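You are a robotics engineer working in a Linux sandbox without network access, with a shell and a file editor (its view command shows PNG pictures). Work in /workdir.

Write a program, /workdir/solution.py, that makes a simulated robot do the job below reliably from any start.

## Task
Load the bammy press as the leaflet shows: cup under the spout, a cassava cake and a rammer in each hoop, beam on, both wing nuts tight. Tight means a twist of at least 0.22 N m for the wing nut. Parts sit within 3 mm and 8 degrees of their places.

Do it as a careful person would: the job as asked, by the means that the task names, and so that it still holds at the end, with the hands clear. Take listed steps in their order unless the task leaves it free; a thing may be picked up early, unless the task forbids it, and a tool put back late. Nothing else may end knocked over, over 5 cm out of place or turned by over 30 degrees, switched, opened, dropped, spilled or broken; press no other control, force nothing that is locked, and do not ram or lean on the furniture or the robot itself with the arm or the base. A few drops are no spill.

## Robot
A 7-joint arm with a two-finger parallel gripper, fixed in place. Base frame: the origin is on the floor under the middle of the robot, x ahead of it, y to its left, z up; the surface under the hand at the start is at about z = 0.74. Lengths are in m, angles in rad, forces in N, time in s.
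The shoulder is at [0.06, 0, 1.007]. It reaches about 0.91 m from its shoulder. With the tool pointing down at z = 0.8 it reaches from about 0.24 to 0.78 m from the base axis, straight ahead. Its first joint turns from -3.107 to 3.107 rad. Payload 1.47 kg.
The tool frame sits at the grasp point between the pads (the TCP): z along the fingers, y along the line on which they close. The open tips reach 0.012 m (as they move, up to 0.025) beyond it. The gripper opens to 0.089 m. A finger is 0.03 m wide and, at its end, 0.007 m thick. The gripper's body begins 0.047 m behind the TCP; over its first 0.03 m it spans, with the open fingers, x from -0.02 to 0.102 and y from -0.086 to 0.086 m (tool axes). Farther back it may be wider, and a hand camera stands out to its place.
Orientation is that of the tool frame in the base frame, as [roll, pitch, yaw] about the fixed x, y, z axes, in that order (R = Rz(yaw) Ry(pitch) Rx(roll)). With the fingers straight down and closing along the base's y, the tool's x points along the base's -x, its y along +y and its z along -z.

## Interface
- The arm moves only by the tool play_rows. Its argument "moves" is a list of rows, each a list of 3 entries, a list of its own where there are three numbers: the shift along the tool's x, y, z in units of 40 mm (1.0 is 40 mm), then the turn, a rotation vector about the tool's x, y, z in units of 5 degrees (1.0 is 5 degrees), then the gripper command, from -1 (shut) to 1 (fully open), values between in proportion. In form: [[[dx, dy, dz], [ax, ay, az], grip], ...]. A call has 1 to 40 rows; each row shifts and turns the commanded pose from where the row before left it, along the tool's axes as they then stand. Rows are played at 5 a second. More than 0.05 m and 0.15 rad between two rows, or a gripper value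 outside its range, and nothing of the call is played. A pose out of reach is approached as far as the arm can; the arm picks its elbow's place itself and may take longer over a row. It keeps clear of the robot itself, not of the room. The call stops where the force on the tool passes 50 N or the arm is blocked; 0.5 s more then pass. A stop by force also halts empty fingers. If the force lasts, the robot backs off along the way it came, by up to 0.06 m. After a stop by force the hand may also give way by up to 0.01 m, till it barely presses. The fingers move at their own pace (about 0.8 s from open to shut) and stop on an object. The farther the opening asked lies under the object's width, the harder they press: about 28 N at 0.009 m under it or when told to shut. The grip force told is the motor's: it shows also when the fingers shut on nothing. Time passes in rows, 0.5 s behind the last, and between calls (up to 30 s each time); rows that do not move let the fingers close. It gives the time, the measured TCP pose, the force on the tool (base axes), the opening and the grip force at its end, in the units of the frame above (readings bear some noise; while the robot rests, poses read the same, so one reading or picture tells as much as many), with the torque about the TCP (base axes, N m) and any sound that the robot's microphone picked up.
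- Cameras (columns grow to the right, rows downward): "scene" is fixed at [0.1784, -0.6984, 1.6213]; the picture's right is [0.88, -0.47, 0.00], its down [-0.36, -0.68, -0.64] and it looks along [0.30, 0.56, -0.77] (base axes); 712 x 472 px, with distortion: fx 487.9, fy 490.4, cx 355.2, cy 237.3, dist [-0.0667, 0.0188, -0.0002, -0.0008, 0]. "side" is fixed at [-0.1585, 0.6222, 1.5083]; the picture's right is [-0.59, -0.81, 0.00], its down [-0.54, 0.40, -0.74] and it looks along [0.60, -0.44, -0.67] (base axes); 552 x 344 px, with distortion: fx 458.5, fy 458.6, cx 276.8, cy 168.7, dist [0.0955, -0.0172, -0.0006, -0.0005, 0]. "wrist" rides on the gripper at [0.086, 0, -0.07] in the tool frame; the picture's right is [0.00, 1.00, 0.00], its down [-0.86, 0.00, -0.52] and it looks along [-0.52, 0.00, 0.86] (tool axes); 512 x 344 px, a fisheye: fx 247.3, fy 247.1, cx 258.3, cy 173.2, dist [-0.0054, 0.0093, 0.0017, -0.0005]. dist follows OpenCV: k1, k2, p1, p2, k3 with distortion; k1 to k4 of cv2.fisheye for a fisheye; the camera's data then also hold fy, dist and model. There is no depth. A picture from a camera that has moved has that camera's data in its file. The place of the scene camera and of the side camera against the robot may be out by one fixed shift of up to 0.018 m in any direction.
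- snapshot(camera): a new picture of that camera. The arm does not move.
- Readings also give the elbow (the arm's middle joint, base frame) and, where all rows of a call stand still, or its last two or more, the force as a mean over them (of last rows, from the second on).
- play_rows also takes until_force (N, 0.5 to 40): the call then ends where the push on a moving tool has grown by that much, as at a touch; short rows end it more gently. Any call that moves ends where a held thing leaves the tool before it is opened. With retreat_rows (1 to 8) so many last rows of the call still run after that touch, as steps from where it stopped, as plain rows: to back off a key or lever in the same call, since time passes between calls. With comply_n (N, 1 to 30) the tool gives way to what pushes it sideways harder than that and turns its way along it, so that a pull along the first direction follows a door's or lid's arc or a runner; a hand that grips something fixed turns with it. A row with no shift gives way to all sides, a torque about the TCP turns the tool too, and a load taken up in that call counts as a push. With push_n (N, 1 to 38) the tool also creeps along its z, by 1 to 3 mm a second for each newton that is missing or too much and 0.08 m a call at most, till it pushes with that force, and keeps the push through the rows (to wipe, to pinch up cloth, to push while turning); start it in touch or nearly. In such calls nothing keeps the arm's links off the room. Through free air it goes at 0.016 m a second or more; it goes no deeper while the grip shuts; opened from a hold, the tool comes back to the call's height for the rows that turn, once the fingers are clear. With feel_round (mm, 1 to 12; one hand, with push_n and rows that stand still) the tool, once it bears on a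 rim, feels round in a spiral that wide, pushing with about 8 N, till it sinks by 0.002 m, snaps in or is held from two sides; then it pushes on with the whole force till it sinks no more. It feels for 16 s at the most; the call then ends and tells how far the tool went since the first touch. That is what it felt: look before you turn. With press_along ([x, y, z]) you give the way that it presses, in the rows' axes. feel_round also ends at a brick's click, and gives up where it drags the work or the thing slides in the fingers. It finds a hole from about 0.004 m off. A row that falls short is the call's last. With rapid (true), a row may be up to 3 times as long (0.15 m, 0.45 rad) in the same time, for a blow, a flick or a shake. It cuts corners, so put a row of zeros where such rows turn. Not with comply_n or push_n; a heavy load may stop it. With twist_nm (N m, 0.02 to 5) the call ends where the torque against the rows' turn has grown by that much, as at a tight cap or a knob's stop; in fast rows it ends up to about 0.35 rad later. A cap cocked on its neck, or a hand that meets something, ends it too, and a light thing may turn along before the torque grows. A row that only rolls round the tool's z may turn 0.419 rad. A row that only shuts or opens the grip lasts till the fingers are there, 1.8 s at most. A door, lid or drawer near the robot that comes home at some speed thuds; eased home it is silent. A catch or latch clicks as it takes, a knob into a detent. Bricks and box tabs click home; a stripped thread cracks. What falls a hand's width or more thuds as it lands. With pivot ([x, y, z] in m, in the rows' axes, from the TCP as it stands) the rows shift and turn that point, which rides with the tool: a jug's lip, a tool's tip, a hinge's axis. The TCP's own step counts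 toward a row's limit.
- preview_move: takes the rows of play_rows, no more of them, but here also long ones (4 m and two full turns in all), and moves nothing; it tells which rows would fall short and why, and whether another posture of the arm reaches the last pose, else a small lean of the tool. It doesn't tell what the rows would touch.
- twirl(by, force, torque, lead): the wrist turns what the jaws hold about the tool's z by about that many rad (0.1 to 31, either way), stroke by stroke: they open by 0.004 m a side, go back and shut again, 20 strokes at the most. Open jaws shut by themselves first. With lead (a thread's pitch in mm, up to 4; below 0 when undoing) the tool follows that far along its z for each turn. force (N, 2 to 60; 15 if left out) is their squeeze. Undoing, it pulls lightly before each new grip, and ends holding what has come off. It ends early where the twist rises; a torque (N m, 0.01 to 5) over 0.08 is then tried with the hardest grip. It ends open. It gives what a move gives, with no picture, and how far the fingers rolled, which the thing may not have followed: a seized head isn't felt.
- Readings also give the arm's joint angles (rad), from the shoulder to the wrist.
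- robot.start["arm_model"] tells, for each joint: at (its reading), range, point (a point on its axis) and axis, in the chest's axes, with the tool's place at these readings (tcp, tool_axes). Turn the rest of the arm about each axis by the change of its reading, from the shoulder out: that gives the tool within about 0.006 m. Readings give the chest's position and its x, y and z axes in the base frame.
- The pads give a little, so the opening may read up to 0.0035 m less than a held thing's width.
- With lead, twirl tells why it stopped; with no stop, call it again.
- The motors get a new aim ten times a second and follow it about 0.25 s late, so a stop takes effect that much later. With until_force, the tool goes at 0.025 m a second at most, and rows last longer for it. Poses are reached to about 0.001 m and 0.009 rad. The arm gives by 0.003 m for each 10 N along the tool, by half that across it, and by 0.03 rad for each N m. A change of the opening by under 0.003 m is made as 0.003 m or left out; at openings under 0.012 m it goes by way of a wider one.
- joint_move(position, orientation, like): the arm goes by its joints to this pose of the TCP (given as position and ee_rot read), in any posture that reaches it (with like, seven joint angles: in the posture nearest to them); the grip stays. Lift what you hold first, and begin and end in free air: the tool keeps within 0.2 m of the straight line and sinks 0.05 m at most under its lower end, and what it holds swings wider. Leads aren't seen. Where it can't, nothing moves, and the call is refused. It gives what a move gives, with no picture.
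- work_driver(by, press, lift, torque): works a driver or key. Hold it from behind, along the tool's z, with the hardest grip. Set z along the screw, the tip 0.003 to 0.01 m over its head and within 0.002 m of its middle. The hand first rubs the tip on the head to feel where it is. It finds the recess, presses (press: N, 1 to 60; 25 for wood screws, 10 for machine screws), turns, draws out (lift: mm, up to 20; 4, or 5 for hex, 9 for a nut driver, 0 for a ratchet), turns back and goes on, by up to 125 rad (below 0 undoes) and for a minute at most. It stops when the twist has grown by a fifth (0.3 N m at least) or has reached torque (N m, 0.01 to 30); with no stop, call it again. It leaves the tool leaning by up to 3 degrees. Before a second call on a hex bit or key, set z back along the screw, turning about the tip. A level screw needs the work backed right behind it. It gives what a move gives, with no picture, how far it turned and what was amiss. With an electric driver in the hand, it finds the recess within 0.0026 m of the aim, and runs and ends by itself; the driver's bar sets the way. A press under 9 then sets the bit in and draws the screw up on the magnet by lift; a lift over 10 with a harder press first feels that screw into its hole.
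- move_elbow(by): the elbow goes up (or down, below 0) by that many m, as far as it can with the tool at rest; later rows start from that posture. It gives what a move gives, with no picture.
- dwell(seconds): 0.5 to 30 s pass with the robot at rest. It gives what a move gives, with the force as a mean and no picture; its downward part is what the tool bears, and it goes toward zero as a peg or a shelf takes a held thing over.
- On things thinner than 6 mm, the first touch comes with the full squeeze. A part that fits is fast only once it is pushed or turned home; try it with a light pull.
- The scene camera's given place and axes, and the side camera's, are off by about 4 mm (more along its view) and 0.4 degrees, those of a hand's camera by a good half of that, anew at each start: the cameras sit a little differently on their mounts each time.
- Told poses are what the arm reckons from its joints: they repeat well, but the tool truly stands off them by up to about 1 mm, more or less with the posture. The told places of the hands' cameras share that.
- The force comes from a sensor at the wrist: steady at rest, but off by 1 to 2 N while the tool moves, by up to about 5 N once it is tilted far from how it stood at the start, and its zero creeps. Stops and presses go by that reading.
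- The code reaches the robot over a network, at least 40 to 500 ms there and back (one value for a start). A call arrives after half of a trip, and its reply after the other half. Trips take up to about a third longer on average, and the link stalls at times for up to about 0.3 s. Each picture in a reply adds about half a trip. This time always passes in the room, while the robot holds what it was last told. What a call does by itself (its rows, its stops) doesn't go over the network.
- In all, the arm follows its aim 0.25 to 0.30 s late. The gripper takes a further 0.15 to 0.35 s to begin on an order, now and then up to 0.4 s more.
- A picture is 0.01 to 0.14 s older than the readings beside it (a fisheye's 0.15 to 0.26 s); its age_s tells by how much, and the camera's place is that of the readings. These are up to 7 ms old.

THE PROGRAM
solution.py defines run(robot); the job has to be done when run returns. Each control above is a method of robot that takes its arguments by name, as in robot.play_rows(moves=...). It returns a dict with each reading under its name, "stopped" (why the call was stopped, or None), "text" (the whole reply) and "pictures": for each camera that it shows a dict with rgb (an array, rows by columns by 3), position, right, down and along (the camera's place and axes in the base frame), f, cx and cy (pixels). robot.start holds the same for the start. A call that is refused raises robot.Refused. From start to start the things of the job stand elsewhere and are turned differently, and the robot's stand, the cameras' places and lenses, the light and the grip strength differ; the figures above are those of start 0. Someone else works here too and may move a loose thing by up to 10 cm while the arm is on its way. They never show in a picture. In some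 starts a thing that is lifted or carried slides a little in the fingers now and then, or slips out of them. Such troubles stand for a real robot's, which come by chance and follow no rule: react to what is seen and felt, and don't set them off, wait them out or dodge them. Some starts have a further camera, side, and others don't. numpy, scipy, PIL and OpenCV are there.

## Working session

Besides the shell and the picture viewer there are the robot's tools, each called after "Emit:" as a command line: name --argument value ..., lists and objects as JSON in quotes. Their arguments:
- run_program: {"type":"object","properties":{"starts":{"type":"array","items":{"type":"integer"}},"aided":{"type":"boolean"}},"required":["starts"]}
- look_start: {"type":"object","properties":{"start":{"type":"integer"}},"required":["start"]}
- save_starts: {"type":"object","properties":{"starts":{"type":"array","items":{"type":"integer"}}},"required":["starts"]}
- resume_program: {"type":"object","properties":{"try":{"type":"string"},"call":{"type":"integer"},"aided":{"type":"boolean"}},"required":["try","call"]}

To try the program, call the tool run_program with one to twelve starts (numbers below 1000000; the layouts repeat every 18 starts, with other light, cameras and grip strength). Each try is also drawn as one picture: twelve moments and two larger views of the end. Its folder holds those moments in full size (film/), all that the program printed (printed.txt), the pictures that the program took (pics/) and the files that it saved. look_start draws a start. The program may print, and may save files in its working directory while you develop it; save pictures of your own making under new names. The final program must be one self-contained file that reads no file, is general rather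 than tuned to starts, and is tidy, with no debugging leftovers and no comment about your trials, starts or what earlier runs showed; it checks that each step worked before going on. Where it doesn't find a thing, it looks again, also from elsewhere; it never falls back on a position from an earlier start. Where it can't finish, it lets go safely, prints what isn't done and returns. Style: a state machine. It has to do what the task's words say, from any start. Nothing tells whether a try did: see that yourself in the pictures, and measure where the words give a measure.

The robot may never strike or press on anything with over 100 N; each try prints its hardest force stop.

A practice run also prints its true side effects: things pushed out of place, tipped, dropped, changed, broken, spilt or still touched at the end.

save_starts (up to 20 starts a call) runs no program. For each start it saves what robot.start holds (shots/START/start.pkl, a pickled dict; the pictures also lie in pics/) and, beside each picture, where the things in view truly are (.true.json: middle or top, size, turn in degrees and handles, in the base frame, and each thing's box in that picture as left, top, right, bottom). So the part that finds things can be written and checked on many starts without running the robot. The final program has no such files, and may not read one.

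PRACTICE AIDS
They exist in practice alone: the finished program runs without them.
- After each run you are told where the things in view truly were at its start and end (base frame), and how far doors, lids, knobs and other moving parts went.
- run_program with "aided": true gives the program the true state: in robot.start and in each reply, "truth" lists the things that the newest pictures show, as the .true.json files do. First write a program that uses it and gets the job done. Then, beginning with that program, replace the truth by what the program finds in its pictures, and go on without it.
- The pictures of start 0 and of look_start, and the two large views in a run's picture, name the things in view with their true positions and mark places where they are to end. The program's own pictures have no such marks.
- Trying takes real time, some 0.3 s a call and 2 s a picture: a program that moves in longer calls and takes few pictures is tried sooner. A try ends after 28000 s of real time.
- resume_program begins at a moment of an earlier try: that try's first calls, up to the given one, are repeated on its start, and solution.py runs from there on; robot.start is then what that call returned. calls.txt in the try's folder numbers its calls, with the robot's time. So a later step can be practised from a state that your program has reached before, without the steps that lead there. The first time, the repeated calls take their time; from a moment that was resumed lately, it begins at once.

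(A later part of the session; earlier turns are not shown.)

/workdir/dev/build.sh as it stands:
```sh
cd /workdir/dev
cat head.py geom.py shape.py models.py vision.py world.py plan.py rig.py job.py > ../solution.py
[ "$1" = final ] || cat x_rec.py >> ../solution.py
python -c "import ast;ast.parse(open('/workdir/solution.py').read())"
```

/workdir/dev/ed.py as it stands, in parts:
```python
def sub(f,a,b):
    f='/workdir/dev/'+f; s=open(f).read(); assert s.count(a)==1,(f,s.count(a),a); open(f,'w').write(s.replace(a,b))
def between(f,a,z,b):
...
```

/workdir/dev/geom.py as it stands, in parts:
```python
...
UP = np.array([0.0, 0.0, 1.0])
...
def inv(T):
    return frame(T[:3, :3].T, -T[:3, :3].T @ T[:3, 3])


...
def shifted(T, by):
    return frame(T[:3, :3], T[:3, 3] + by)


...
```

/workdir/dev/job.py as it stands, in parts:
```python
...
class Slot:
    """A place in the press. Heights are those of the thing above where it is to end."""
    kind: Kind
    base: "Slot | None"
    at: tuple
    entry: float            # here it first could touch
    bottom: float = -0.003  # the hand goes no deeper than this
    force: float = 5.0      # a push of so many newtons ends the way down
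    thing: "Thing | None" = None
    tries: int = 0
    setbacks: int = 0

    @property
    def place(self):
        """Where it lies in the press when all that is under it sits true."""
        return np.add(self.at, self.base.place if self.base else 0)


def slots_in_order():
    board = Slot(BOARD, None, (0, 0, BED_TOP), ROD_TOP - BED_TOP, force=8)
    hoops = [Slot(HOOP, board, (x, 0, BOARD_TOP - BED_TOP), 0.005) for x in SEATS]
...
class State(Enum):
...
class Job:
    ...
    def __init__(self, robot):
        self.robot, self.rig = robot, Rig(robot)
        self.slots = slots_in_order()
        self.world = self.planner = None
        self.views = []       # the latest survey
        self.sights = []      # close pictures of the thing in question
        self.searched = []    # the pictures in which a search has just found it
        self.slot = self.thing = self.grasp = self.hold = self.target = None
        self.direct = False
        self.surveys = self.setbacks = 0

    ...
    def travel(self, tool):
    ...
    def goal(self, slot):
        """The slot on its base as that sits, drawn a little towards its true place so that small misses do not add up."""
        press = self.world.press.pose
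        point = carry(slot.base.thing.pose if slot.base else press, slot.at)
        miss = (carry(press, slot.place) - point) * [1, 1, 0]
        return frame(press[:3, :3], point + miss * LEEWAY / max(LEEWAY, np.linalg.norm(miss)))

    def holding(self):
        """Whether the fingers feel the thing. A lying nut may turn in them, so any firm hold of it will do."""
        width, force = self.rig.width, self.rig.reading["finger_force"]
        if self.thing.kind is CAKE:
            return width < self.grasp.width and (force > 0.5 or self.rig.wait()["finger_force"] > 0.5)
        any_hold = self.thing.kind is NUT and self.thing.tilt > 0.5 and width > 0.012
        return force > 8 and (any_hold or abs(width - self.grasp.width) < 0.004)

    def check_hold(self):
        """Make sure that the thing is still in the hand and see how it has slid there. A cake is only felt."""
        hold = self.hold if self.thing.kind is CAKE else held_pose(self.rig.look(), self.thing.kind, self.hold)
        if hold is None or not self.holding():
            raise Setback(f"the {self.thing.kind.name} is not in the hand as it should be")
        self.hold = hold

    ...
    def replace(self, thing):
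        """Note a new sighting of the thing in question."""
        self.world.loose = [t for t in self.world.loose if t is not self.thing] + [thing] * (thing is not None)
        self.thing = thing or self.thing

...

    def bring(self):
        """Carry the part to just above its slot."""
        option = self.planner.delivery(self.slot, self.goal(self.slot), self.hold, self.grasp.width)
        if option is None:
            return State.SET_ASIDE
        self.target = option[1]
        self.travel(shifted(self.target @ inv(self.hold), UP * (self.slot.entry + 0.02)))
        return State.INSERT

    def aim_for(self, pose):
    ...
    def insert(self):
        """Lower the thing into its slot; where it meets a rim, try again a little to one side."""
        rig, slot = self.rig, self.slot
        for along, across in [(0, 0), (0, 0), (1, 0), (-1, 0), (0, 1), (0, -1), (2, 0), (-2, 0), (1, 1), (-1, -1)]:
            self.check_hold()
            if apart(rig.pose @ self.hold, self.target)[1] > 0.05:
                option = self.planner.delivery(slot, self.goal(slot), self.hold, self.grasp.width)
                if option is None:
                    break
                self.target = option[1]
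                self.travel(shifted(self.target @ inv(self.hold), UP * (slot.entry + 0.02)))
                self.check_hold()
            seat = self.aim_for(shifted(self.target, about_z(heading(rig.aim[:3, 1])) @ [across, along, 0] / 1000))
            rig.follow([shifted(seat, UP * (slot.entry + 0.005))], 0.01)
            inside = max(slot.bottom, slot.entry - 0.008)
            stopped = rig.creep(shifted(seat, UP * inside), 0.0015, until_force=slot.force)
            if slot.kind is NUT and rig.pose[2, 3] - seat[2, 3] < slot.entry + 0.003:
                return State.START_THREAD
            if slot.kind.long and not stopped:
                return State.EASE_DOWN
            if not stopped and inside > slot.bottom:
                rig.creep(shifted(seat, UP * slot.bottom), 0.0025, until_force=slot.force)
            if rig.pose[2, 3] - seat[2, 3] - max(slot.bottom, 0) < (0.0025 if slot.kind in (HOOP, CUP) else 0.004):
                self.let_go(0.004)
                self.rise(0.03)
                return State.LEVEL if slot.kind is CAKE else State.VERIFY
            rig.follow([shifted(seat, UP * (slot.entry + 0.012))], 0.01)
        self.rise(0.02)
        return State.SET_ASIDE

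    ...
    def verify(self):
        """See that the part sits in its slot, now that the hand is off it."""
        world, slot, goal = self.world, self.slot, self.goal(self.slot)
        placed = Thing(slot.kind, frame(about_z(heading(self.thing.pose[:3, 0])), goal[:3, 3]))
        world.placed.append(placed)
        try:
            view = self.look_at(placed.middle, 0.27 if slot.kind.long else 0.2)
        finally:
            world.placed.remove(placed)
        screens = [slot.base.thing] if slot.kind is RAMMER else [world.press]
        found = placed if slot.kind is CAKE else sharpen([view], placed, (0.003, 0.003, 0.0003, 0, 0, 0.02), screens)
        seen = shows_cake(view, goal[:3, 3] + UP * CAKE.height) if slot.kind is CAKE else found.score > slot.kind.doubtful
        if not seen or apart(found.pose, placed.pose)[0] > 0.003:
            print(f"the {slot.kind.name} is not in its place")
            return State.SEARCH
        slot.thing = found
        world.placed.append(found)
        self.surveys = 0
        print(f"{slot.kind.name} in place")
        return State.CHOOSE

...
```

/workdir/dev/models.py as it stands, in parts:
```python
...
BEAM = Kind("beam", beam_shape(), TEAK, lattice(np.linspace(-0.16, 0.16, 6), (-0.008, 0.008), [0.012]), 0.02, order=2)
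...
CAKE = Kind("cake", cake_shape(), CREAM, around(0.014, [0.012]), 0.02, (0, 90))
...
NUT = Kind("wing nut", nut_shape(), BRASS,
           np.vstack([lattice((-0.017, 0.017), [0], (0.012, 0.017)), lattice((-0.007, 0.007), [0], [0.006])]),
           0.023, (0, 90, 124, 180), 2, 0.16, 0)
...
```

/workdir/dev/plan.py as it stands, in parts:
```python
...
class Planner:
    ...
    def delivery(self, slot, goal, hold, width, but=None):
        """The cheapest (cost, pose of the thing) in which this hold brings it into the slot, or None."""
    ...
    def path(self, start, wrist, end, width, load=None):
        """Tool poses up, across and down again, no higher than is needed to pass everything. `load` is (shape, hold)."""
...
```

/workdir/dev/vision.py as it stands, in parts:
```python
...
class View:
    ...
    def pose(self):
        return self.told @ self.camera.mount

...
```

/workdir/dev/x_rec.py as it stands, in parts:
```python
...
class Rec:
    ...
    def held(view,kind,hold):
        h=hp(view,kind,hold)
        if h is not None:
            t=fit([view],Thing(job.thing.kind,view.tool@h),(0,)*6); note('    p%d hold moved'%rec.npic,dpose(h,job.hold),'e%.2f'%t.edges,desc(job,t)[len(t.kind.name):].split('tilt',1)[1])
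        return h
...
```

```bash
cd /workdir/dev; cat ed.py; cp job.py /tmp/job_b.py; cat > /tmp/e.py <<'E'
import sys; sys.path.insert(0,'/workdir/dev')
p='/workdir/dev/job.py'; s=open(p).read()
def sub(a,b):
    global s
    assert s.count(a)==1,(s.count(a),a); s=s.replace(a,b)
sub("""        self.searched = []    # the pictures in which a search has just found it
""","""        self.searched = []    # the pictures in which a search has just found it
        self.misses = []      # how far from where they were aimed the parts have come to rest
""")
sub("""    def holding(self):
""","""    @property
    def drift(self):
        \"\"\"How far the part now due is likely to end beside its aim. The rods centre the beam and the nuts.\"\"\"
        misses = [] if self.slot.kind in (BEAM, NUT) else self.misses
        return np.mean([np.zeros(3)] + misses, 0) * [1, 1, 0]

    def holding(self):
""")
sub("""    def bring(self):
        \"\"\"Carry the part to just above its slot.\"\"\"
        option = self.planner.delivery(self.slot, self.goal(self.slot), self.hold, self.grasp.width)
        if option is None:
            return State.SET_ASIDE
        self.target = option[1]
        self.travel(shifted(self.target @ inv(self.hold), UP * (self.slot.entry + 0.02)))
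        return State.INSERT
""","""    def carry_over_slot(self):
        \"\"\"Bring the held part to just above its slot. Tells whether it can go in as it is held.\"\"\"
        option = self.planner.delivery(self.slot, self.goal(self.slot), self.hold, self.grasp.width)
        if option is None:
            return False
        self.target = shifted(option[1], -self.drift)
        self.travel(shifted(self.target @ inv(self.hold), UP * (self.slot.entry + 0.02)))
        return True

    def bring(self):
        \"\"\"Carry the part to its slot, or put it down to take it anew.\"\"\"
        return State.INSERT if self.carry_over_slot() else State.SET_ASIDE
""")
sub("""                option = self.planner.delivery(slot, self.goal(slot), self.hold, self.grasp.width)
                if option is None:
                    break
                self.target = option[1]
                self.travel(shifted(self.target @ inv(self.hold), UP * (slot.entry + 0.02)))
                self.check_hold()
""","""                if not self.carry_over_slot():
                    break
                self.check_hold()
""")
sub("""        slot.thing = found
        world.placed.append(found)
""","""        if slot.kind is not CAKE:
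            self.misses.append(found.pose[:3, 3] - goal[:3, 3] + self.drift)
        slot.thing = found
        world.placed.append(found)
""")
open(p,'w').write(s)
E
python3 /tmp/e.py; diff /tmp/job_b.py job.py; sh build.sh
```

```text
def sub(f,a,b):
    f='/workdir/dev/'+f; s=open(f).read(); assert s.count(a)==1,(f,s.count(a),a); open(f,'w').write(s.replace(a,b))
def between(f,a,z,b):
    f='/workdir/dev/'+f; s=open(f).read(); assert s.count(a)==1,(f,s.count(a),a); i=s.index(a); j=s.index(z,i+1) if z else len(s); open(f,'w').write(s[:i]+b+s[j:])
69a70
>         self.misses = []      # how far from where they were aimed the parts have come to rest
126a128,133
>     @property
>     def drift(self):
>         """How far the part now due is likely to end beside its aim. The rods centre the beam and the nuts."""
>         misses = [] if self.slot.kind in (BEAM, NUT) else self.misses
>         return np.mean([np.zeros(3)] + misses, 0) * [1, 1, 0]
> 
402,403c409,410
<     def bring(self):
<         """Carry the part to just above its slot."""
---
>     def carry_over_slot(self):
>         """Bring the held part to just above its slot. Tells whether it can go in as it is held."""
406,407c413,414
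<             return State.SET_ASIDE
<         self.target = option[1]
---
>             return False
>         self.target = shifted(option[1], -self.drift)
409c416,420
<         return State.INSERT
---
>         return True
> 
>     def bring(self):
>         """Carry the part to its slot, or put it down to take it anew."""
>         return State.INSERT if self.carry_over_slot() else State.SET_ASIDE
421,422c432
<                 option = self.planner.delivery(slot, self.goal(slot), self.hold, self.grasp.width)
<                 if option is None:
---
>                 if not self.carry_over_slot():
424,425d433
<                 self.target = option[1]
<                 self.travel(shifted(self.target @ inv(self.hold), UP * (slot.entry + 0.02)))
553a562,563
>         if slot.kind is not CAKE:
>             self.misses.append(found.pose[:3, 3] - goal[:3, 3] + self.drift)
```

Emit:
run_program --starts '[132,133,134,135,136,137,138,139,140,141,142,143]' --aided true

```text
start 132: the program ran to its end; ended at 1218 s after 651 calls; force stops 0; side effects: none; picture: runs/040_start132/film.png
truly, at the start (base frame, m): enamel drip cup middle [0.619, -0.106, 0.76], turned -55.0 degrees; drain board middle [0.26, 0.008, 0.749], turned -93.0 degrees; press beam middle [0.267, -0.411, 0.75], turned 106.0 degrees; steel hoop middle [0.608, 0.164, 0.758], turned -152.0 degrees; cassava cake middle [0.29, 0.31, 0.75], turned -118.0 degrees; wooden rammer middle [0.624, -0.442, 0.758], turned -93.0 degrees; steel hoop middle [0.422, 0.079, 0.758], turned 162.0 degrees; cassava cake middle [0.712, 0.261, 0.75], turned 126.0 degrees; wooden rammer middle [0.653, -0.643, 0.758], turned -133.0 degrees; steel hoop middle [0.571, 0.07, 0.758], turned 81.0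 degrees; cassava cake middle [0.436, 0.387, 0.75], turned -112.0 degrees; wooden rammer middle [0.495, -0.609, 0.758], turned -88.0 degrees; wing nut middle [0.469, -0.5, 0.749], turned -32.0 degrees; wing nut middle [0.535, -0.457, 0.749], turned -127.0 degrees
truly, at the end (base frame, m): enamel drip cup middle [0.431, -0.15, 0.772], turned -40.0 degrees; drain board middle [0.481, -0.151, 0.807], turned -90.0 degrees; press beam middle [0.495, -0.15, 0.879], turned 90.0 degrees; steel hoop middle [0.496, -0.22, 0.83], turned 133.0 degrees; cassava cake middle [0.495, -0.08, 0.822], turned 141.0 degrees; wooden rammer middle [0.495, -0.15, 0.85], turned -64.0 degrees; steel hoop middle [0.495, -0.08, 0.83], turned 26.0 degrees; cassava cake middle [0.495, -0.15, 0.822], turned 95.0 degrees; wooden rammer middle [0.495, -0.22, 0.85], turned -123.0 degrees; steel hoop middle [0.496, -0.15, 0.83], turned 51.0 degrees; cassava cake middle [0.496, -0.22, 0.822], turned 159.0 degrees; wooden rammer middle [0.495, -0.079, 0.85], turned -75.0 degrees; wing nut middle [0.495, -0.275, 0.9], turned 173.0 degrees; wing nut middle [0.495, -0.025, 0.9], turned -151.0 degrees
['  > the press is loaded']

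start 133: the program ran to its end; ended at 1446 s after 722 calls; force stops 0; side effects: none; picture: runs/040_start133/film.png
truly, at the start (base frame, m): enamel drip cup middle [0.35, -0.263, 0.76], turned -1.0 degrees; drain board middle [0.287, 0.11, 0.749], turned -96.0 degrees; press beam middle [0.288, -0.295, 0.75], turned -91.0 degrees; steel hoop middle [0.58, 0.011, 0.758], turned -59.0 degrees; cassava cake middle [0.681, 0.184, 0.75], turned 100.0 degrees; wooden rammer middle [0.227, -0.332, 0.758], turned -112.0 degrees; steel hoop middle [0.288, 0.337, 0.758], turned -149.0 degrees; cassava cake middle [0.543, 0.263, 0.752], turned -14.0 degrees; wooden rammer middle [0.664, -0.43, 0.758], turned 55.0 degrees; steel hoop middle [0.528, 0.432, 0.758], turned -109.0 degrees; cassava cake middle [0.741, 0.27, 0.75], turned 144.0 degrees; wooden rammer middle [0.398, -0.48, 0.758], turned -136.0 degrees; wing nut middle [0.495, -0.379, 0.749], turned 67.0 degrees; wing nut middle [0.596, -0.154, 0.749], turned 111.0 degrees; green cutting mat middle [0.46, 0.31, 0.742], turned -90.0 degrees
truly, at the end (base frame, m): enamel drip cup middle [0.432, -0.1, 0.772], turned 14.0 degrees; drain board middle [0.48, -0.1, 0.807], turned -90.0 degrees; press beam middle [0.495, -0.1, 0.879], turned 90.0 degrees; steel hoop middle [0.495, -0.1, 0.83], turned -56.0 degrees; cassava cake middle [0.495, -0.1, 0.822], turned 68.0 degrees; wooden rammer middle [0.495, -0.1, 0.85], turned -68.0 degrees; steel hoop middle [0.494, -0.029, 0.83], turned 93.0 degrees; cassava cake middle [0.495, -0.03, 0.822], turned -80.0 degrees; wooden rammer middle [0.495, -0.03, 0.85], turned 115.0 degrees; steel hoop middle [0.494, -0.169, 0.83], turned 147.0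 degrees; cassava cake middle [0.495, -0.169, 0.822], turned 74.0 degrees; wooden rammer middle [0.494, -0.17, 0.85], turned -107.0 degrees; wing nut middle [0.495, -0.225, 0.9], turned -177.0 degrees; wing nut middle [0.495, 0.025, 0.9], turned -147.0 degrees; leaflet middle [0.745, -0.122, 0.873], turned -85.0 degrees
['  > the press is loaded']

start 134: the program ran to its end; ended at 1277 s after 693 calls; force stops 0; side effects: none; picture: runs/040_start134/film.png
truly, at the start (base frame, m): enamel drip cup middle [0.292, 0.297, 0.76], turned 126.0 degrees; drain board middle [0.091, 0.432, 0.749], turned -42.0 degrees; press beam middle [0.535, -0.006, 0.75], turned 137.0 degrees; steel hoop middle [0.292, 0.609, 0.758], turned 17.0 degrees; cassava cake middle [0.366, 0.641, 0.75], turned 63.0 degrees; wooden rammer middle [0.832, 0.227, 0.758], turned -25.0 degrees; steel hoop middle [0.245, 0.536, 0.758], turned -170.0 degrees; cassava cake middle [-0.03, 0.645, 0.75], turned 138.0 degrees; wooden rammer middle [0.429, 0.225, 0.758], turned 164.0 degrees; steel hoop middle [0.232, 0.804, 0.758], turned -39.0 degrees; cassava cake middle [0.141, 0.816, 0.75], turned -112.0 degrees; wooden rammer middle [0.733, 0.267, 0.758], turned -43.0 degrees; wing nut middle [0.61, 0.187, 0.749], turned 24.0 degrees; wing nut middle [0.693, 0.02, 0.749], turned -13.0 degrees
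truly, at the end (base frame, m): enamel drip cup middle [0.411, 0.34, 0.772], turned 126.0 degrees; drain board middle [0.446, 0.375, 0.807], turned -45.0 degrees; press beam middle [0.456, 0.385, 0.879], turned 135.0 degrees; steel hoop middle [0.407, 0.434, 0.83], turned 47.0 degrees; cassava cake middle [0.456, 0.385, 0.822], turned 50.0 degrees; wooden rammer middle [0.505, 0.336, 0.85], turned -31.0 degrees; steel hoop middle [0.456, 0.385, 0.83], turned 160.0 degrees; cassava cake middle [0.505, 0.336, 0.822], turned 34.0 degrees; wooden rammer middle [0.457, 0.386, 0.85], turned 178.0 degrees; steel hoop middle [0.505, 0.336, 0.83], turned -129.0 degrees; cassava cake middle [0.408, 0.434, 0.822], turned -107.0 degrees; wooden rammer middle [0.407, 0.435, 0.85], turned 18.0 degrees; wing nut middle [0.368, 0.474, 0.9], turned -87.0 degrees; wing nut middle [0.544, 0.297, 0.9], turned -116.0 degrees
['  > the press is loaded']

start 135: the program ran to its end; ended at 1244 s after 637 calls; force stops 0; side effects: none; picture: runs/040_start135/film.png
truly, at the start (base frame, m): enamel drip cup middle [0.228, -0.349, 0.76], turned 6.0 degrees; drain board middle [0.25, 0.311, 0.749], turned 92.0 degrees; press beam middle [0.291, -0.177, 0.75], turned -90.0 degrees; steel hoop middle [0.311, 0.109, 0.758], turned -154.0 degrees; cassava cake middle [0.638, 0.434, 0.75], turned -105.0 degrees; wooden rammer middle [0.495, -0.385, 0.758], turned 47.0 degrees; steel hoop middle [0.621, 0.104, 0.758], turned 3.0 degrees; cassava cake middle [0.586, 0.186, 0.75], turned -11.0 degrees; wooden rammer middle [0.353, -0.307, 0.758], turned -150.0 degrees; steel hoop middle [0.4, 0.297, 0.758], turned -82.0 degrees; cassava cake middle [0.491, 0.312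, 0.75], turned -133.0 degrees; wooden rammer middle [0.374, -0.233, 0.758], turned 44.0 degrees; wing nut middle [0.684, -0.316, 0.749], turned 106.0 degrees; wing nut middle [0.452, -0.277, 0.749], turned -28.0 degrees
truly, at the end (base frame, m): enamel drip cup middle [0.431, -0.001, 0.772], turned 21.0 degrees; drain board middle [0.48, 0.0, 0.807], turned -90.0 degrees; press beam middle [0.495, -0.001, 0.879], turned 90.0 degrees; steel hoop middle [0.494, 0.07, 0.83], turned -123.0 degrees; cassava cake middle [0.493, -0.07, 0.822], turned -149.0 degrees; wooden rammer middle [0.494, -0.071, 0.85], turned 62.0 degrees; steel hoop middle [0.494, 0.0, 0.83], turned -27.0 degrees; cassava cake middle [0.494, 0.001, 0.822], turned 6.0 degrees; wooden rammer middle [0.495, 0.07, 0.85], turned -74.0 degrees; steel hoop middle [0.494, -0.071, 0.83], turned -68.0 degrees; cassava cake middle [0.494, 0.069, 0.822], turned -123.0 degrees; wooden rammer middle [0.494, -0.001, 0.85], turned 76.0 degrees; wing nut middle [0.495, -0.125, 0.9], turned 137.0 degrees; wing nut middle [0.495, 0.125, 0.9], turned -161.0 degrees; leaflet middle [0.778, -0.041, 0.873], turned -87.0 degrees
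['  > the press is loaded']

start 136: the program ran to its end; ended at 618 s after 287 calls; force stops 0; side effects: none; picture: runs/040_start136/film.png
truly, at the start (base frame, m): enamel drip cup middle [0.284, -0.614, 0.76], turned 172.0 degrees; drain board middle [0.357, -0.121, 0.749], turned -135.0 degrees; press beam middle [0.07, -0.579, 0.75], turned -118.0 degrees; steel hoop middle [0.64, -0.312, 0.758], turned -110.0 degrees; cassava cake middle [0.754, -0.312, 0.75], turned 46.0 degrees; wooden rammer middle [0.099, -0.383, 0.758], turned -3.0 degrees; steel hoop middle [0.516, 0.073, 0.758], turned -158.0 degrees; cassava cake middle [0.745, -0.226, 0.75], turned 57.0 degrees; wooden rammer middle [0.176, -0.275, 0.758], turned 53.0 degrees; steel hoop middle [0.549, -0.243, 0.758], turned 98.0 degrees; cassava cake middle [0.591, 0.109, 0.75], turned 52.0 degrees; wooden rammer middle [0.016, -0.412, 0.758], turned 105.0 degrees; wing nut middle [0.28, -0.706, 0.749], turned 126.0 degrees; wing nut middle [0.242, -0.752, 0.749], turned -66.0 degrees; green cutting mat middle [0.651, -0.071, 0.742], turned -135.0 degrees
truly, at the end (base frame, m): enamel drip cup middle [0.471, -0.907, 0.761], turned 133.0 degrees; drain board middle [0.357, -0.121, 0.749], turned -135.0 degrees; press beam middle [0.07, -0.579, 0.75], turned -118.0 degrees; steel hoop middle [0.64, -0.312, 0.758], turned -110.0 degrees; cassava cake middle [0.754, -0.312, 0.75], turned 46.0 degrees; wooden rammer middle [0.099, -0.383, 0.758], turned -3.0 degrees; steel hoop middle [0.516, 0.073, 0.758], turned -158.0 degrees; cassava cake middle [0.745, -0.226, 0.75], turned 57.0 degrees; wooden rammer middle [0.176, -0.275, 0.758], turned 53.0 degrees;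 steel hoop middle [0.549, -0.243, 0.758], turned 98.0 degrees; cassava cake middle [0.591, 0.109, 0.75], turned 52.0 degrees; wooden rammer middle [0.016, -0.412, 0.758], turned 105.0 degrees; wing nut middle [0.28, -0.706, 0.749], turned 126.0 degrees; wing nut middle [0.242, -0.752, 0.749], turned -66.0 degrees; leaflet middle [0.602, -0.58, 0.873], turned -132.0 degrees
['  > not done: cup, drain board, hoop, hoop, hoop, cake, cake, cake, rammer, rammer, rammer, beam, wing nut, wing nut']

start 137: the program ran to its end; ended at 1191 s after 643 calls; force stops 0; side effects: none; picture: runs/040_start137/film.png
truly, at the start (base frame, m): enamel drip cup middle [0.67, -0.164, 0.76], turned -136.0 degrees; drain board middle [0.359, 0.138, 0.749], turned 88.0 degrees; press beam middle [0.355, -0.395, 0.75], turned 94.0 degrees; steel hoop middle [0.49, 0.162, 0.758], turned -8.0 degrees; cassava cake middle [0.529, 0.487, 0.75], turned -144.0 degrees; wooden rammer middle [0.367, -0.118, 0.758], turned -45.0 degrees; steel hoop middle [0.346, 0.439, 0.758], turned 123.0 degrees; cassava cake middle [0.671, 0.203, 0.75], turned -31.0 degrees; wooden rammer middle [0.624, -0.518, 0.758], turned -84.0 degrees; steel hoop middle [0.655, 0.284, 0.758], turned 115.0 degrees; cassava cake middle [0.487, 0.232, 0.75], turned 92.0 degrees; wooden rammer middle [0.636, -0.315, 0.758], turned 8.0 degrees; wing nut middle [0.726, -0.367, 0.749], turned -60.0 degrees; wing nut middle [0.479, -0.313, 0.749], turned 47.0 degrees
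truly, at the end (base frame, m): enamel drip cup middle [0.481, -0.05, 0.772], turned -121.0 degrees; drain board middle [0.531, -0.05, 0.807], turned -90.0 degrees; press beam middle [0.546, -0.05, 0.879], turned 90.0 degrees; steel hoop middle [0.545, -0.05, 0.83], turned -99.0 degrees; cassava cake middle [0.545, -0.12, 0.822], turned 121.0 degrees; wooden rammer middle [0.545, -0.05, 0.85], turned -30.0 degrees; steel hoop middle [0.546, -0.121, 0.83], turned 2.0 degrees; cassava cake middle [0.545, -0.05, 0.822], turned -46.0 degrees; wooden rammer middle [0.545, -0.121, 0.85], turned -65.0 degrees; steel hoop middle [0.545, 0.02, 0.83], turned 145.0 degrees; cassava cake middle [0.544, 0.02, 0.822], turned 105.0 degrees; wooden rammer middle [0.545, 0.019, 0.85], turned 68.0 degrees; wing nut middle [0.545, -0.175, 0.9], turned 168.0 degrees; wing nut middle [0.545, 0.075, 0.9], turned 147.0 degrees; leaflet middle [0.836, -0.017, 0.873], turned -90.0 degrees
['  > the press is loaded']

start 138: the program ran to its end; ended at 1372 s after 664 calls; force stops 0; side effects: none; picture: runs/040_start138/film.png
truly, at the start (base frame, m): enamel drip cup middle [0.015, -0.687, 0.76], turned -25.0 degrees; drain board middle [0.418, -0.115, 0.749], turned 28.0 degrees; press beam middle [0.091, -0.444, 0.75], turned -135.0 degrees; steel hoop middle [0.568, -0.451, 0.758], turned -178.0 degrees; cassava cake middle [0.637, -0.272, 0.75], turned -64.0 degrees; wooden rammer middle [0.132, -0.51, 0.758], turned -71.0 degrees; steel hoop middle [0.424, -0.563, 0.758], turned 176.0 degrees; cassava cake middle [0.546, -0.308, 0.75], turned -122.0 degrees; wooden rammer middle [0.186, -0.43, 0.758], turned 141.0 degrees; steel hoop middle [0.611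, -0.017, 0.758], turned 22.0 degrees; cassava cake middle [0.785, -0.169, 0.753], turned 101.0 degrees; wooden rammer middle [0.315, -0.692, 0.758], turned -115.0 degrees; wing nut middle [0.084, -0.639, 0.749], turned -94.0 degrees; wing nut middle [0.142, -0.735, 0.749], turned -5.0 degrees
truly, at the end (base frame, m): enamel drip cup middle [0.34, -0.411, 0.772], turned 20.0 degrees; drain board middle [0.375, -0.446, 0.807], turned -135.0 degrees; press beam middle [0.385, -0.456, 0.879], turned -135.0 degrees; steel hoop middle [0.434, -0.406, 0.83], turned 80.0 degrees; cassava cake middle [0.435, -0.407, 0.822], turned -124.0 degrees; wooden rammer middle [0.335, -0.506, 0.85], turned -70.0 degrees; steel hoop middle [0.386, -0.456, 0.83], turned 175.0 degrees; cassava cake middle [0.386, -0.456, 0.822], turned 153.0 degrees; wooden rammer middle [0.385, -0.457, 0.85], turned 154.0 degrees; steel hoop middle [0.335, -0.506, 0.83], turned -87.0 degrees; cassava cake middle [0.336, -0.506, 0.822], turned 11.0 degrees; wooden rammer middle [0.434, -0.406, 0.85], turned -131.0 degrees; wing nut middle [0.474, -0.368, 0.9], turned 177.0 degrees; wing nut middle [0.297, -0.545, 0.9], turned 137.0 degrees; leaflet middle [0.561, -0.676, 0.873], turned -133.0 degrees
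['  > the press is loaded']

start 139: the program ran to its end; ended at 1219 s after 696 calls; force stops 0; side effects: none; picture: runs/040_start139/film.png
truly, at the start (base frame, m): enamel drip cup middle [0.453, 0.204, 0.76], turned -52.0 degrees; drain board middle [0.263, 0.325, 0.749], turned -39.0 degrees; press beam middle [0.47, 0.039, 0.75], turned 122.0 degrees; steel hoop middle [0.301, 0.449, 0.758], turned -28.0 degrees; cassava cake middle [0.269, 0.176, 0.75], turned 43.0 degrees; wooden rammer middle [0.695, 0.305, 0.758], turned 29.0 degrees; steel hoop middle [0.229, 0.691, 0.758], turned 42.0 degrees; cassava cake middle [0.141, 0.649, 0.75], turned -30.0 degrees; wooden rammer middle [0.735, 0.178, 0.758], turned -117.0 degrees; steel hoop middle [0.411, 0.539, 0.758], turned 174.0 degrees; cassava cake middle [0.18, 0.54, 0.752], turned 54.0 degrees; wooden rammer middle [0.867, -0.038, 0.758], turned 169.0 degrees; wing nut middle [0.581, 0.067, 0.749], turned -42.0 degrees; wing nut middle [0.763, 0.249, 0.749], turned 131.0 degrees
truly, at the end (base frame, m): enamel drip cup middle [0.482, 0.27, 0.772], turned -52.0 degrees; drain board middle [0.517, 0.304, 0.807], turned -45.0 degrees; press beam middle [0.527, 0.315, 0.879], turned 135.0 degrees; steel hoop middle [0.478, 0.364, 0.83], turned -102.0 degrees; cassava cake middle [0.526, 0.314, 0.822], turned 26.0 degrees; wooden rammer middle [0.527, 0.315, 0.85], turned 38.0 degrees; steel hoop middle [0.576, 0.265, 0.83], turned 73.0 degrees; cassava cake middle [0.575, 0.264, 0.822], turned -127.0 degrees; wooden rammer middle [0.478, 0.364, 0.85], turned -117.0 degrees; steel hoop middle [0.527, 0.315, 0.83], turned 144.0 degrees; cassava cake middle [0.476,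 0.364, 0.822], turned -32.0 degrees; wooden rammer middle [0.576, 0.265, 0.85], turned -176.0 degrees; wing nut middle [0.615, 0.226, 0.9], turned -132.0 degrees; wing nut middle [0.438, 0.403, 0.9], turned 63.0 degrees; leaflet middle [0.674, 0.554, 0.873], turned -45.0 degrees
['  > the press is loaded']

start 140: the program ran to its end; ended at 1236 s after 670 calls; force stops 0; side effects: none; picture: runs/040_start140/film.png
truly, at the start (base frame, m): enamel drip cup middle [0.547, -0.538, 0.76], turned -33.0 degrees; drain board middle [0.339, 0.0, 0.749], turned 97.0 degrees; press beam middle [0.31, -0.343, 0.75], turned -95.0 degrees; steel hoop middle [0.618, 0.113, 0.758], turned -113.0 degrees; cassava cake middle [0.654, 0.015, 0.75], turned -114.0 degrees; wooden rammer middle [0.486, -0.654, 0.758], turned 86.0 degrees; steel hoop middle [0.638, -0.23, 0.758], turned -3.0 degrees; cassava cake middle [0.706, 0.212, 0.75], turned -94.0 degrees; wooden rammer middle [0.394, -0.209, 0.758], turned 43.0 degrees; steel hoop middle [0.637, -0.106, 0.758], turned 176.0 degrees; cassava cake middle [0.54, 0.07, 0.75], turned 159.0 degrees; wooden rammer middle [0.425, -0.502, 0.758], turned 118.0 degrees; wing nut middle [0.495, -0.372, 0.749], turned 171.0 degrees; wing nut middle [0.649, -0.413, 0.749], turned 30.0 degrees
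truly, at the end (base frame, m): enamel drip cup middle [0.481, -0.151, 0.772], turned 13.0 degrees; drain board middle [0.531, -0.149, 0.807], turned -90.0 degrees; press beam middle [0.546, -0.15, 0.879], turned -90.0 degrees; steel hoop middle [0.545, -0.22, 0.83], turned 174.0 degrees; cassava cake middle [0.545, -0.15, 0.822], turned -129.0 degrees; wooden rammer middle [0.545, -0.221, 0.85], turned 116.0 degrees; steel hoop middle [0.545, -0.08, 0.83], turned -48.0 degrees; cassava cake middle [0.545, -0.219, 0.822], turned -151.0 degrees; wooden rammer middle [0.545, -0.15, 0.85], turned 42.0 degrees; steel hoop middle [0.545, -0.15, 0.83], turned 176.0 degrees; cassava cake middle [0.545, -0.08, 0.822], turned 25.0 degrees; wooden rammer middle [0.545, -0.08, 0.85], turned 148.0 degrees; wing nut middle [0.545, -0.275, 0.9], turned -180.0 degrees; wing nut middle [0.545, -0.025, 0.9], turned -140.0 degrees; leaflet middle [0.832, -0.097, 0.873], turned -91.0 degrees
['  > the press is loaded']

start 141: the program ran to its end; ended at 1393 s after 687 calls; force stops 0; side effects: none; picture: runs/040_start141/film.png
truly, at the start (base frame, m): enamel drip cup middle [0.356, -0.216, 0.76], turned -119.0 degrees; drain board middle [0.37, 0.251, 0.749], turned 90.0 degrees; press beam middle [0.42, -0.441, 0.75], turned -81.0 degrees; steel hoop middle [0.735, 0.269, 0.758], turned -88.0 degrees; cassava cake middle [0.503, 0.497, 0.753], turned 42.0 degrees; wooden rammer middle [0.437, -0.184, 0.758], turned -67.0 degrees; steel hoop middle [0.609, 0.246, 0.758], turned -13.0 degrees; cassava cake middle [0.733, 0.17, 0.75], turned -125.0 degrees; wooden rammer middle [0.657, -0.293, 0.758], turned 60.0 degrees; steel hoop middle [0.506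, 0.235, 0.758], turned -55.0 degrees; cassava cake middle [0.657, 0.35, 0.75], turned 68.0 degrees; wooden rammer middle [0.417, -0.095, 0.758], turned 124.0 degrees; wing nut middle [0.655, -0.219, 0.749], turned -169.0 degrees; wing nut middle [0.602, -0.392, 0.749], turned 100.0 degrees
truly, at the end (base frame, m): enamel drip cup middle [0.531, 0.0, 0.772], turned -89.0 degrees; drain board middle [0.581, 0.001, 0.807], turned -90.0 degrees; press beam middle [0.596, 0.0, 0.879], turned -90.0 degrees; steel hoop middle [0.595, -0.07, 0.83], turned -162.0 degrees; cassava cake middle [0.595, -0.07, 0.822], turned -55.0 degrees; wooden rammer middle [0.596, 0.07, 0.85], turned -7.0 degrees; steel hoop middle [0.595, 0.0, 0.83], turned -73.0 degrees; cassava cake middle [0.595, 0.0, 0.822], turned 171.0 degrees; wooden rammer middle [0.595, -0.07, 0.85], turned 60.0 degrees; steel hoop middle [0.595, 0.07, 0.83], turned -10.0 degrees; cassava cake middle [0.596, 0.069, 0.822], turned 77.0 degrees; wooden rammer middle [0.596, 0.0, 0.85], turned 140.0 degrees; wing nut middle [0.595, 0.125, 0.9], turned -122.0 degrees; wing nut middle [0.595, -0.125, 0.9], turned -162.0 degrees; leaflet middle [0.88, 0.02, 0.873], turned -89.0 degrees
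['  > the press is loaded']

start 142: the program ran to its end; ended at 1496 s after 675 calls; force stops 0; side effects: none; picture: runs/040_start142/film.png
truly, at the start (base frame, m): enamel drip cup middle [0.627, -0.33, 0.76], turned -124.0 degrees; drain board middle [0.348, 0.021, 0.749], turned -76.0 degrees; press beam middle [0.321, -0.359, 0.75], turned 89.0 degrees; steel hoop middle [0.606, 0.418, 0.758], turned -42.0 degrees; cassava cake middle [0.521, 0.212, 0.75], turned 30.0 degrees; wooden rammer middle [0.639, -0.122, 0.758], turned 78.0 degrees; steel hoop middle [0.641, 0.08, 0.758], turned 91.0 degrees; cassava cake middle [0.52, 0.14, 0.75], turned -169.0 degrees; wooden rammer middle [0.637, -0.452, 0.758], turned 151.0 degrees; steel hoop middle [0.738, 0.263, 0.758], turned 4.0 degrees; cassava cake middle [0.304, 0.393, 0.75], turned 128.0 degrees; wooden rammer middle [0.459, -0.354, 0.758], turned 156.0 degrees; wing nut middle [0.557, -0.454, 0.749], turned -71.0 degrees; wing nut middle [0.406, -0.188, 0.749], turned -166.0 degrees
truly, at the end (base frame, m): enamel drip cup middle [0.481, -0.1, 0.772], turned -78.0 degrees; drain board middle [0.531, -0.1, 0.807], turned -90.0 degrees; press beam middle [0.545, -0.1, 0.879], turned 90.0 degrees; steel hoop middle [0.545, -0.17, 0.83], turned -11.0 degrees; cassava cake middle [0.545, -0.029, 0.822], turned -44.0 degrees; wooden rammer middle [0.545, -0.1, 0.85], turned 78.0 degrees; steel hoop middle [0.546, -0.1, 0.83], turned 61.0 degrees; cassava cake middle [0.545, -0.099, 0.822], turned 86.0 degrees; wooden rammer middle [0.544, -0.17, 0.85], turned 164.0 degrees; steel hoop middle [0.545, -0.03, 0.83], turned 49.0 degrees; cassava cake middle [0.545, -0.17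, 0.822], turned 23.0 degrees; wooden rammer middle [0.545, -0.03, 0.85], turned 171.0 degrees; wing nut middle [0.545, -0.225, 0.9], turned -10.0 degrees; wing nut middle [0.545, 0.025, 0.9], turned -138.0 degrees; leaflet middle [0.805, -0.182, 0.873], turned -94.0 degrees
['  > the press is loaded']

start 143: the program ran to its end; ended at 1256 s after 662 calls; force stops 0; side effects: none; picture: runs/040_start143/film.png
truly, at the start (base frame, m): enamel drip cup middle [0.589, -0.201, 0.76], turned -98.0 degrees; drain board middle [0.324, 0.361, 0.749], turned 100.0 degrees; press beam middle [0.332, -0.168, 0.75], turned -91.0 degrees; steel hoop middle [0.509, 0.575, 0.758], turned 15.0 degrees; cassava cake middle [0.496, 0.298, 0.75], turned 67.0 degrees; wooden rammer middle [0.679, -0.174, 0.758], turned 39.0 degrees; steel hoop middle [0.419, -0.041, 0.758], turned -65.0 degrees; cassava cake middle [0.778, 0.475, 0.75], turned -100.0 degrees; wooden rammer middle [0.44, -0.206, 0.758], turned -137.0 degrees; steel hoop middle [0.641, 0.273, 0.758], turned 143.0 degrees; cassava cake middle [0.565, 0.348, 0.75], turned 98.0 degrees; wooden rammer middle [0.622, -0.313, 0.758], turned -22.0 degrees; wing nut middle [0.514, -0.267, 0.749], turned -109.0 degrees; wing nut middle [0.282, -0.171, 0.749], turned 83.0 degrees
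truly, at the end (base frame, m): enamel drip cup middle [0.482, 0.05, 0.772], turned -82.0 degrees; drain board middle [0.53, 0.051, 0.807], turned -90.0 degrees; press beam middle [0.546, 0.051, 0.879], turned -90.0 degrees; steel hoop middle [0.545, -0.019, 0.83], turned 31.0 degrees; cassava cake middle [0.544, 0.05, 0.822], turned 22.0 degrees; wooden rammer middle [0.545, 0.05, 0.85], turned 70.0 degrees; steel hoop middle [0.545, 0.05, 0.83], turned -65.0 degrees; cassava cake middle [0.544, -0.019, 0.822], turned -171.0 degrees; wooden rammer middle [0.546, 0.12, 0.85], turned -76.0 degrees; steel hoop middle [0.545, 0.12, 0.83], turned 173.0 degrees; cassava cake middle [0.545, 0.119, 0.822], turned 114.0 degrees; wooden rammer middle [0.545, -0.019, 0.85], turned -21.0 degrees; wing nut middle [0.545, 0.175, 0.9], turned -131.0 degrees; wing nut middle [0.545, -0.075, 0.9], turned -163.0 degrees; leaflet middle [0.808, 0.099, 0.873], turned -95.0 degrees
['  > the press is loaded']
```

```bash
cd /workdir/dev; sh build.sh final; python3 x_err.py 040; cut -c1-220 ../runs/040_start136/trace.txt | head -70
```

```text
tilt         n 12 mean [7.5 0. ] sd [24.87  0.  ]  r>2.5: 1  r>3: 1 max 90.0
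board        n 11 mean [-0.09  0.09] sd [0.64 0.44]  r>2.5: 0  r>3: 0 max 1.1
beam         n 11 mean [0.03 0.33] sd [0.44 0.6 ]  r>2.5: 0  r>3: 0 max 1.4
cup          n 11 mean [0.21 0.25] sd [0.38 0.48]  r>2.5: 0  r>3: 0 max 1.1
hoop         n 33 mean [ 0.02 -0.08] sd [0.49 0.62]  r>2.5: 0  r>3: 0 max 1.4
hoop-board   n 33 mean [ 0.11 -0.18] sd [0.73 0.46]  r>2.5: 0  r>3: 0 max 1.1
cake         n 33 mean [-0.08 -0.25] sd [0.63 0.61]  r>2.5: 0  r>3: 0 max 2.0
cake-hoop    n 33 mean [-0.1  -0.16] sd [0.62 0.74]  r>2.5: 0  r>3: 0 max 2.0
rammer       n 33 mean [ 0.17 -0.02] sd [0.49 0.6 ]  r>2.5: 0  r>3: 0 max 1.4
rammer-hoop  n 33 mean [0.14 0.06] sd [0.49 0.61]  r>2.5: 0  r>3: 0 max 1.4
0 p11 survey->CALIBRATE 11s 
33 p18 calibrate->TAKE_STOCK 1s press [ 386.  -385.   739.3] sc 0.56 mount [0.9 0.1 2.1] mm [-0.1  0.4  0.2] deg offset [ 0.7  0.1 -0.4] leaflet [-14.1 201.2   0.7] mm [ 0.  -0.   2.5] deg 0.51
57 p18 take_stock->CHOOSE 54s oard:0.52 beam:0.83 cake:0.80 cake:0.68 cake:0.66 mmer:0.53 mmer:0.52 mmer:0.52  nut:0.41/90  nut:0.26/90 cup:0.63 hoop:0.60 hoop:0.56 hoop:0.41
57 p19 locate->APPROACH 1s cup [ 284.7 -613.8  759.3] tilt 0 sc 0.75 | true-est [ 0.  -0.1  0.3] tilt 0
61 p20 approach->TAKE 2s cup [ 284.6 -613.4  759.3] tilt 0 sc 0.65 | true-est [ 0.2 -0.4  0.3] tilt 0 style (0, 0) cost 0.0 direct True
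    p21 hold moved [0.2 0.  0.1] mm [ 0. -0. -0.] deg e0.62  0 sc 0.52 | true-est [ 0.  -0.8  0.5] tilt 0
64 p21 take->BRING 0s w 0.0508 f 27.5
      ! {'heard': 'thud'}
71 p21 bring !! stopped in row 11: the held thing left the tool; the commanded pose is now the measured one
  > bring: stopped in row 11: the held thing left the tool; the commanded pose is now the measured one
72 p21 recover->SEARCH 0s 
75 p24 search->SURVEY 26s cup [ 344.2 -463.4  953.7] tilt 0 sc 0.00 | true-est [ 127.6 -443.2 -193. ] tilt 90
86 p35 survey->TAKE_STOCK 0s 
119 p35 take_stock->CHOOSE 140s oard:0.42 beam:0.83 cake:0.80 cake:0.68 cake:0.67 mmer:0.57 mmer:0.53 mmer:0.53  nut:0.42/90  nut:0.30/90 hoop:0.64 hoop:0.55 hoop:0.39
119 p35 choose->SURVEY 0s 
119 p46 survey->TAKE_STOCK 0s 
152 p46 take_stock->CHOOSE 133s oard:0.40 beam:0.80 cake:0.83 cake:0.74 cake:0.71 mmer:0.63 mmer:0.55 mmer:0.49  nut:0.43/90  nut:0.38/113 hoop:0.62 hoop:0.51 hoop:0.48 cup:0.54/91
152 p47 locate->APPROACH 1s cup [ 469.9 -904.   764.8] tilt 90 sc 0.43 | true-est [ 1.8 -2.9 -4.2] tilt 90
156 p47 approach->MAKE_ROOM 0s cup [ 469.9 -904.   764.8] tilt 90 sc 0.43 | true-est [ 1.8 -2.9 -4.2] tilt 90
156 p47 make_room->DRAG 0s 
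156 p47 drag !! no way to take the cup
  > drag: no way to take the cup
156 p47 recover->SURVEY 0s 
158 p58 survey->TAKE_STOCK 0s 
191 p58 take_stock->CHOOSE 123s oard:0.42 beam:0.81 cake:0.80 cake:0.67 cake:0.66 mmer:0.60 mmer:0.58 mmer:0.54  nut:0.44/90  nut:0.41/90 hoop:0.64 hoop:0.58 hoop:0.44 cup:0.23/90
191 p59 locate->SEARCH 0s cup [ 108.3 -213.2  764.8] tilt 90 sc 0.23 | true-est [ 363.4 -693.6   -4.2] tilt 90
195 p62 search->SURVEY 17s cup [ 108.3 -213.2  764.8] tilt 90 sc 0.23 | true-est [ 363.4 -693.6   -4.2] tilt 90
207 p73 survey->TAKE_STOCK 0s 
240 p73 take_stock->CHOOSE 124s oard:0.43 beam:0.79 cake:0.80 cake:0.72 cake:0.64 mmer:0.54 mmer:0.54 mmer:0.50  nut:0.37/90  nut:0.32/90 hoop:0.63 hoop:0.50 hoop:0.47
240 p73 choose->SURVEY 0s 
240 p84 survey->TAKE_STOCK 0s 
273 p84 take_stock->CHOOSE 126s oard:0.44 beam:0.79 cake:0.83 cake:0.72 cake:0.67 mmer:0.63 mmer:0.55 mmer:0.52  nut:0.42/90  nut:0.39/113 hoop:0.62 hoop:0.53 hoop:0.46 cup:0.59/92
273 p85 locate->APPROACH 1s cup [ 469.8 -904.3  764.8] tilt 90 sc 0.41 | true-est [ 1.8 -2.4 -4. ] tilt 90
277 p85 approach->MAKE_ROOM 0s cup [ 469.8 -904.3  764.8] tilt 90 sc 0.41 | true-est [ 1.8 -2.4 -4. ] tilt 90
277 p85 make_room->DRAG 0s 
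277 p85 drag !! no way to take the cup
  > drag: no way to take the cup
277 p85 recover->LOCATE 0s 
279 p86 locate->APPROACH 0s cup [ 469.6 -904.   764.8] tilt 90 sc 0.56 | true-est [ 1.9 -2.6 -4.1] tilt 90
282 p86 approach->MAKE_ROOM 0s cup [ 469.6 -904.   764.8] tilt 90 sc 0.56 | true-est [ 1.9 -2.6 -4.1] tilt 90
282 p86 make_room->DRAG 0s 
282 p86 drag !! no way to take the cup
  > drag: no way to take the cup
282 p86 recover->SURVEY 0s 
284 p86 survey->FINISH 0s 
  > not done: cup, drain board, hoop, hoop, hoop, cake, cake, cake, rammer, rammer, rammer, beam, wing nut, wing nut
284 p87 finish->DONE 0s 
```

View /workdir/runs/040_start136/film.png

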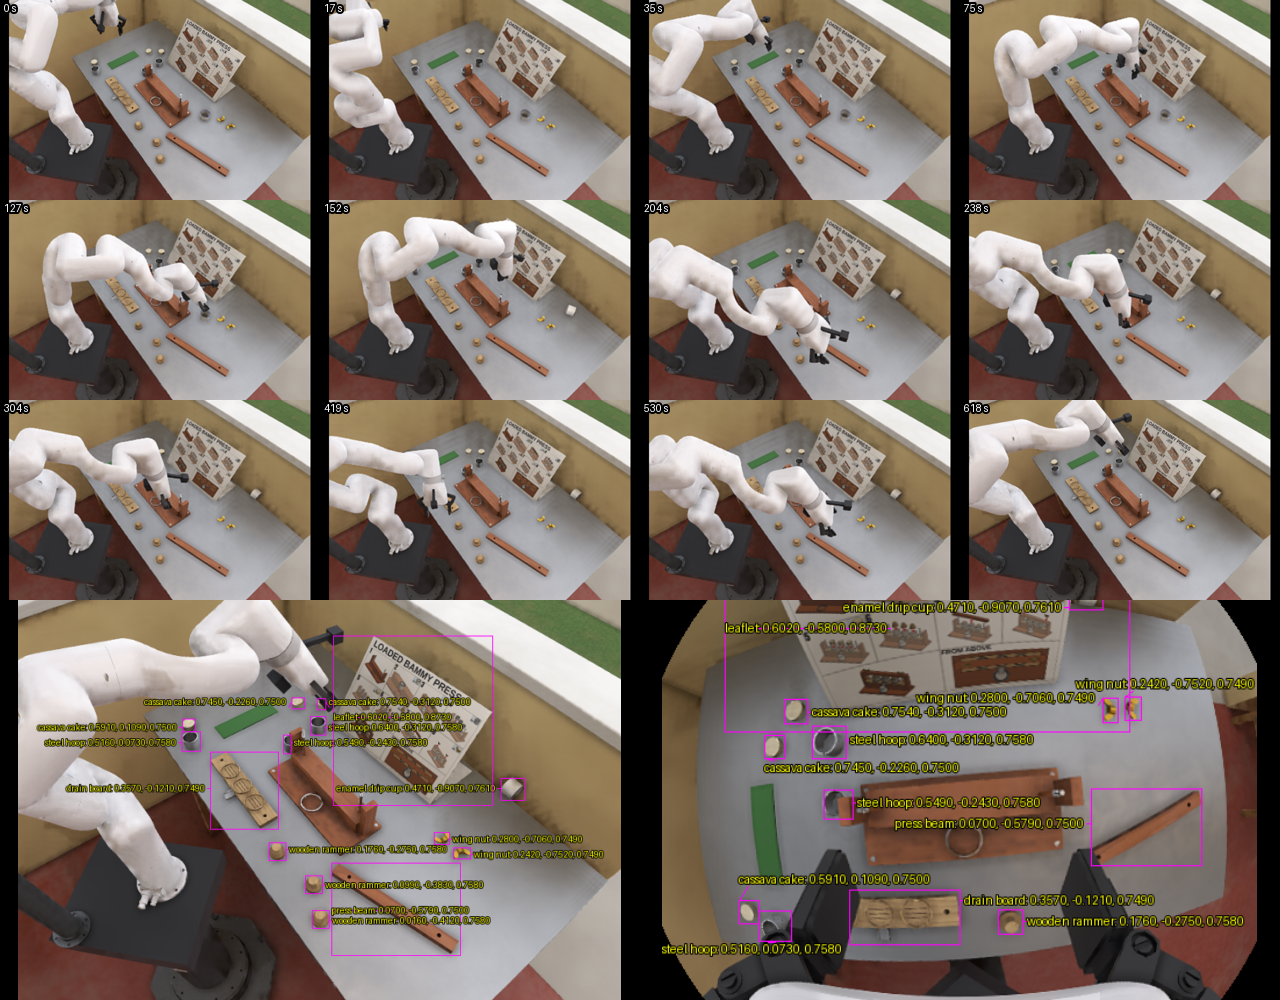

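```bash
cd /workdir/dev; cat x_drops.py drops.sh; ls ../runs | cut -c1-3 | uniq -c | tail -22 | tr '\n' ' '
```

```text
from lib import *
import glob,re
for d in sorted(sum([glob.glob(f'/workdir/runs/{r}_start*') for r in sys.argv[1:]],[])):
    run=os.path.basename(d); L=open(d+'/trace.txt').read().split('\n'); last=None
    for i,l in enumerate(L):
        m=re.match(r'(\d+) p\d+ approach->TAKE \d+s ([a-z ]+) \[',l)
        if m: last=m[2]
        m=re.match(r'(\d+) p\d+ (\w+) !! .*(left the tool|not in the hand)',l)
        if m:
            at=nxt=None
            for k in L[i+1:i+14]:
                a=re.match(r'\d+ p\d+ (search|locate)->\w+ \d+s [a-z ]+ \[([^\]]*)\] tilt (\d+)',k)
                if a and nxt is None: nxt=(np.array(a[2].split(),float),a[3])
            log=runlog(run)[1]; n=int(m[1])
            while not(isinstance(log[n][2],dict) and 'left the tool' in (log[n][2].get('stopped') or '')) and n<int(m[1])+14 and n+1<len(log): n+=1
            p=np.array(log[n][2].get('position',[0,0,0]))*1000
            print(run,m[1],m[2],last,'h %.0f'%(p[2]-740),'moved %.0f tilt %s'%(np.linalg.norm(nxt[0][:2]-p[:2]),nxt[1]) if nxt else '')
# drops.sh RUN... : each test drop and what followed until the next verified part
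for r in "$@"; do echo "== $r"; awk '/DROP/{if(on)print s; on=1; s=$0" :"; next} on&&/^[0-9]/{a=$3; sub(/->.*/,"",a); t=""; if(a~/search|locate/&&match($0,/tilt [0-9]+ sc [0-9.]+/)){split(substr($0,RSTART,RLENGTH),z," "); t=z[2]}; if($4=="!!")t="!"; if(a!="recover"&&a!="approach"&&n++<22)s=s" "substr(a,1,3) t; if($3=="verify->CHOOSE"){print s; on=0;n=0}} END{if(on)print s}' /workdir/runs/$r/trace.txt | sed 's/  */ /g; s/\.[0-9]*//g; s/ DROP //'; done
     12 019      12 020       5 021       3 022       1 023       3 024       3 025       3 026      12 027      12 028      12 029      12 030      12 031      12 032       1 033      12 034      12 035       1 036       1 037      12 038      12 039      12 040 
```

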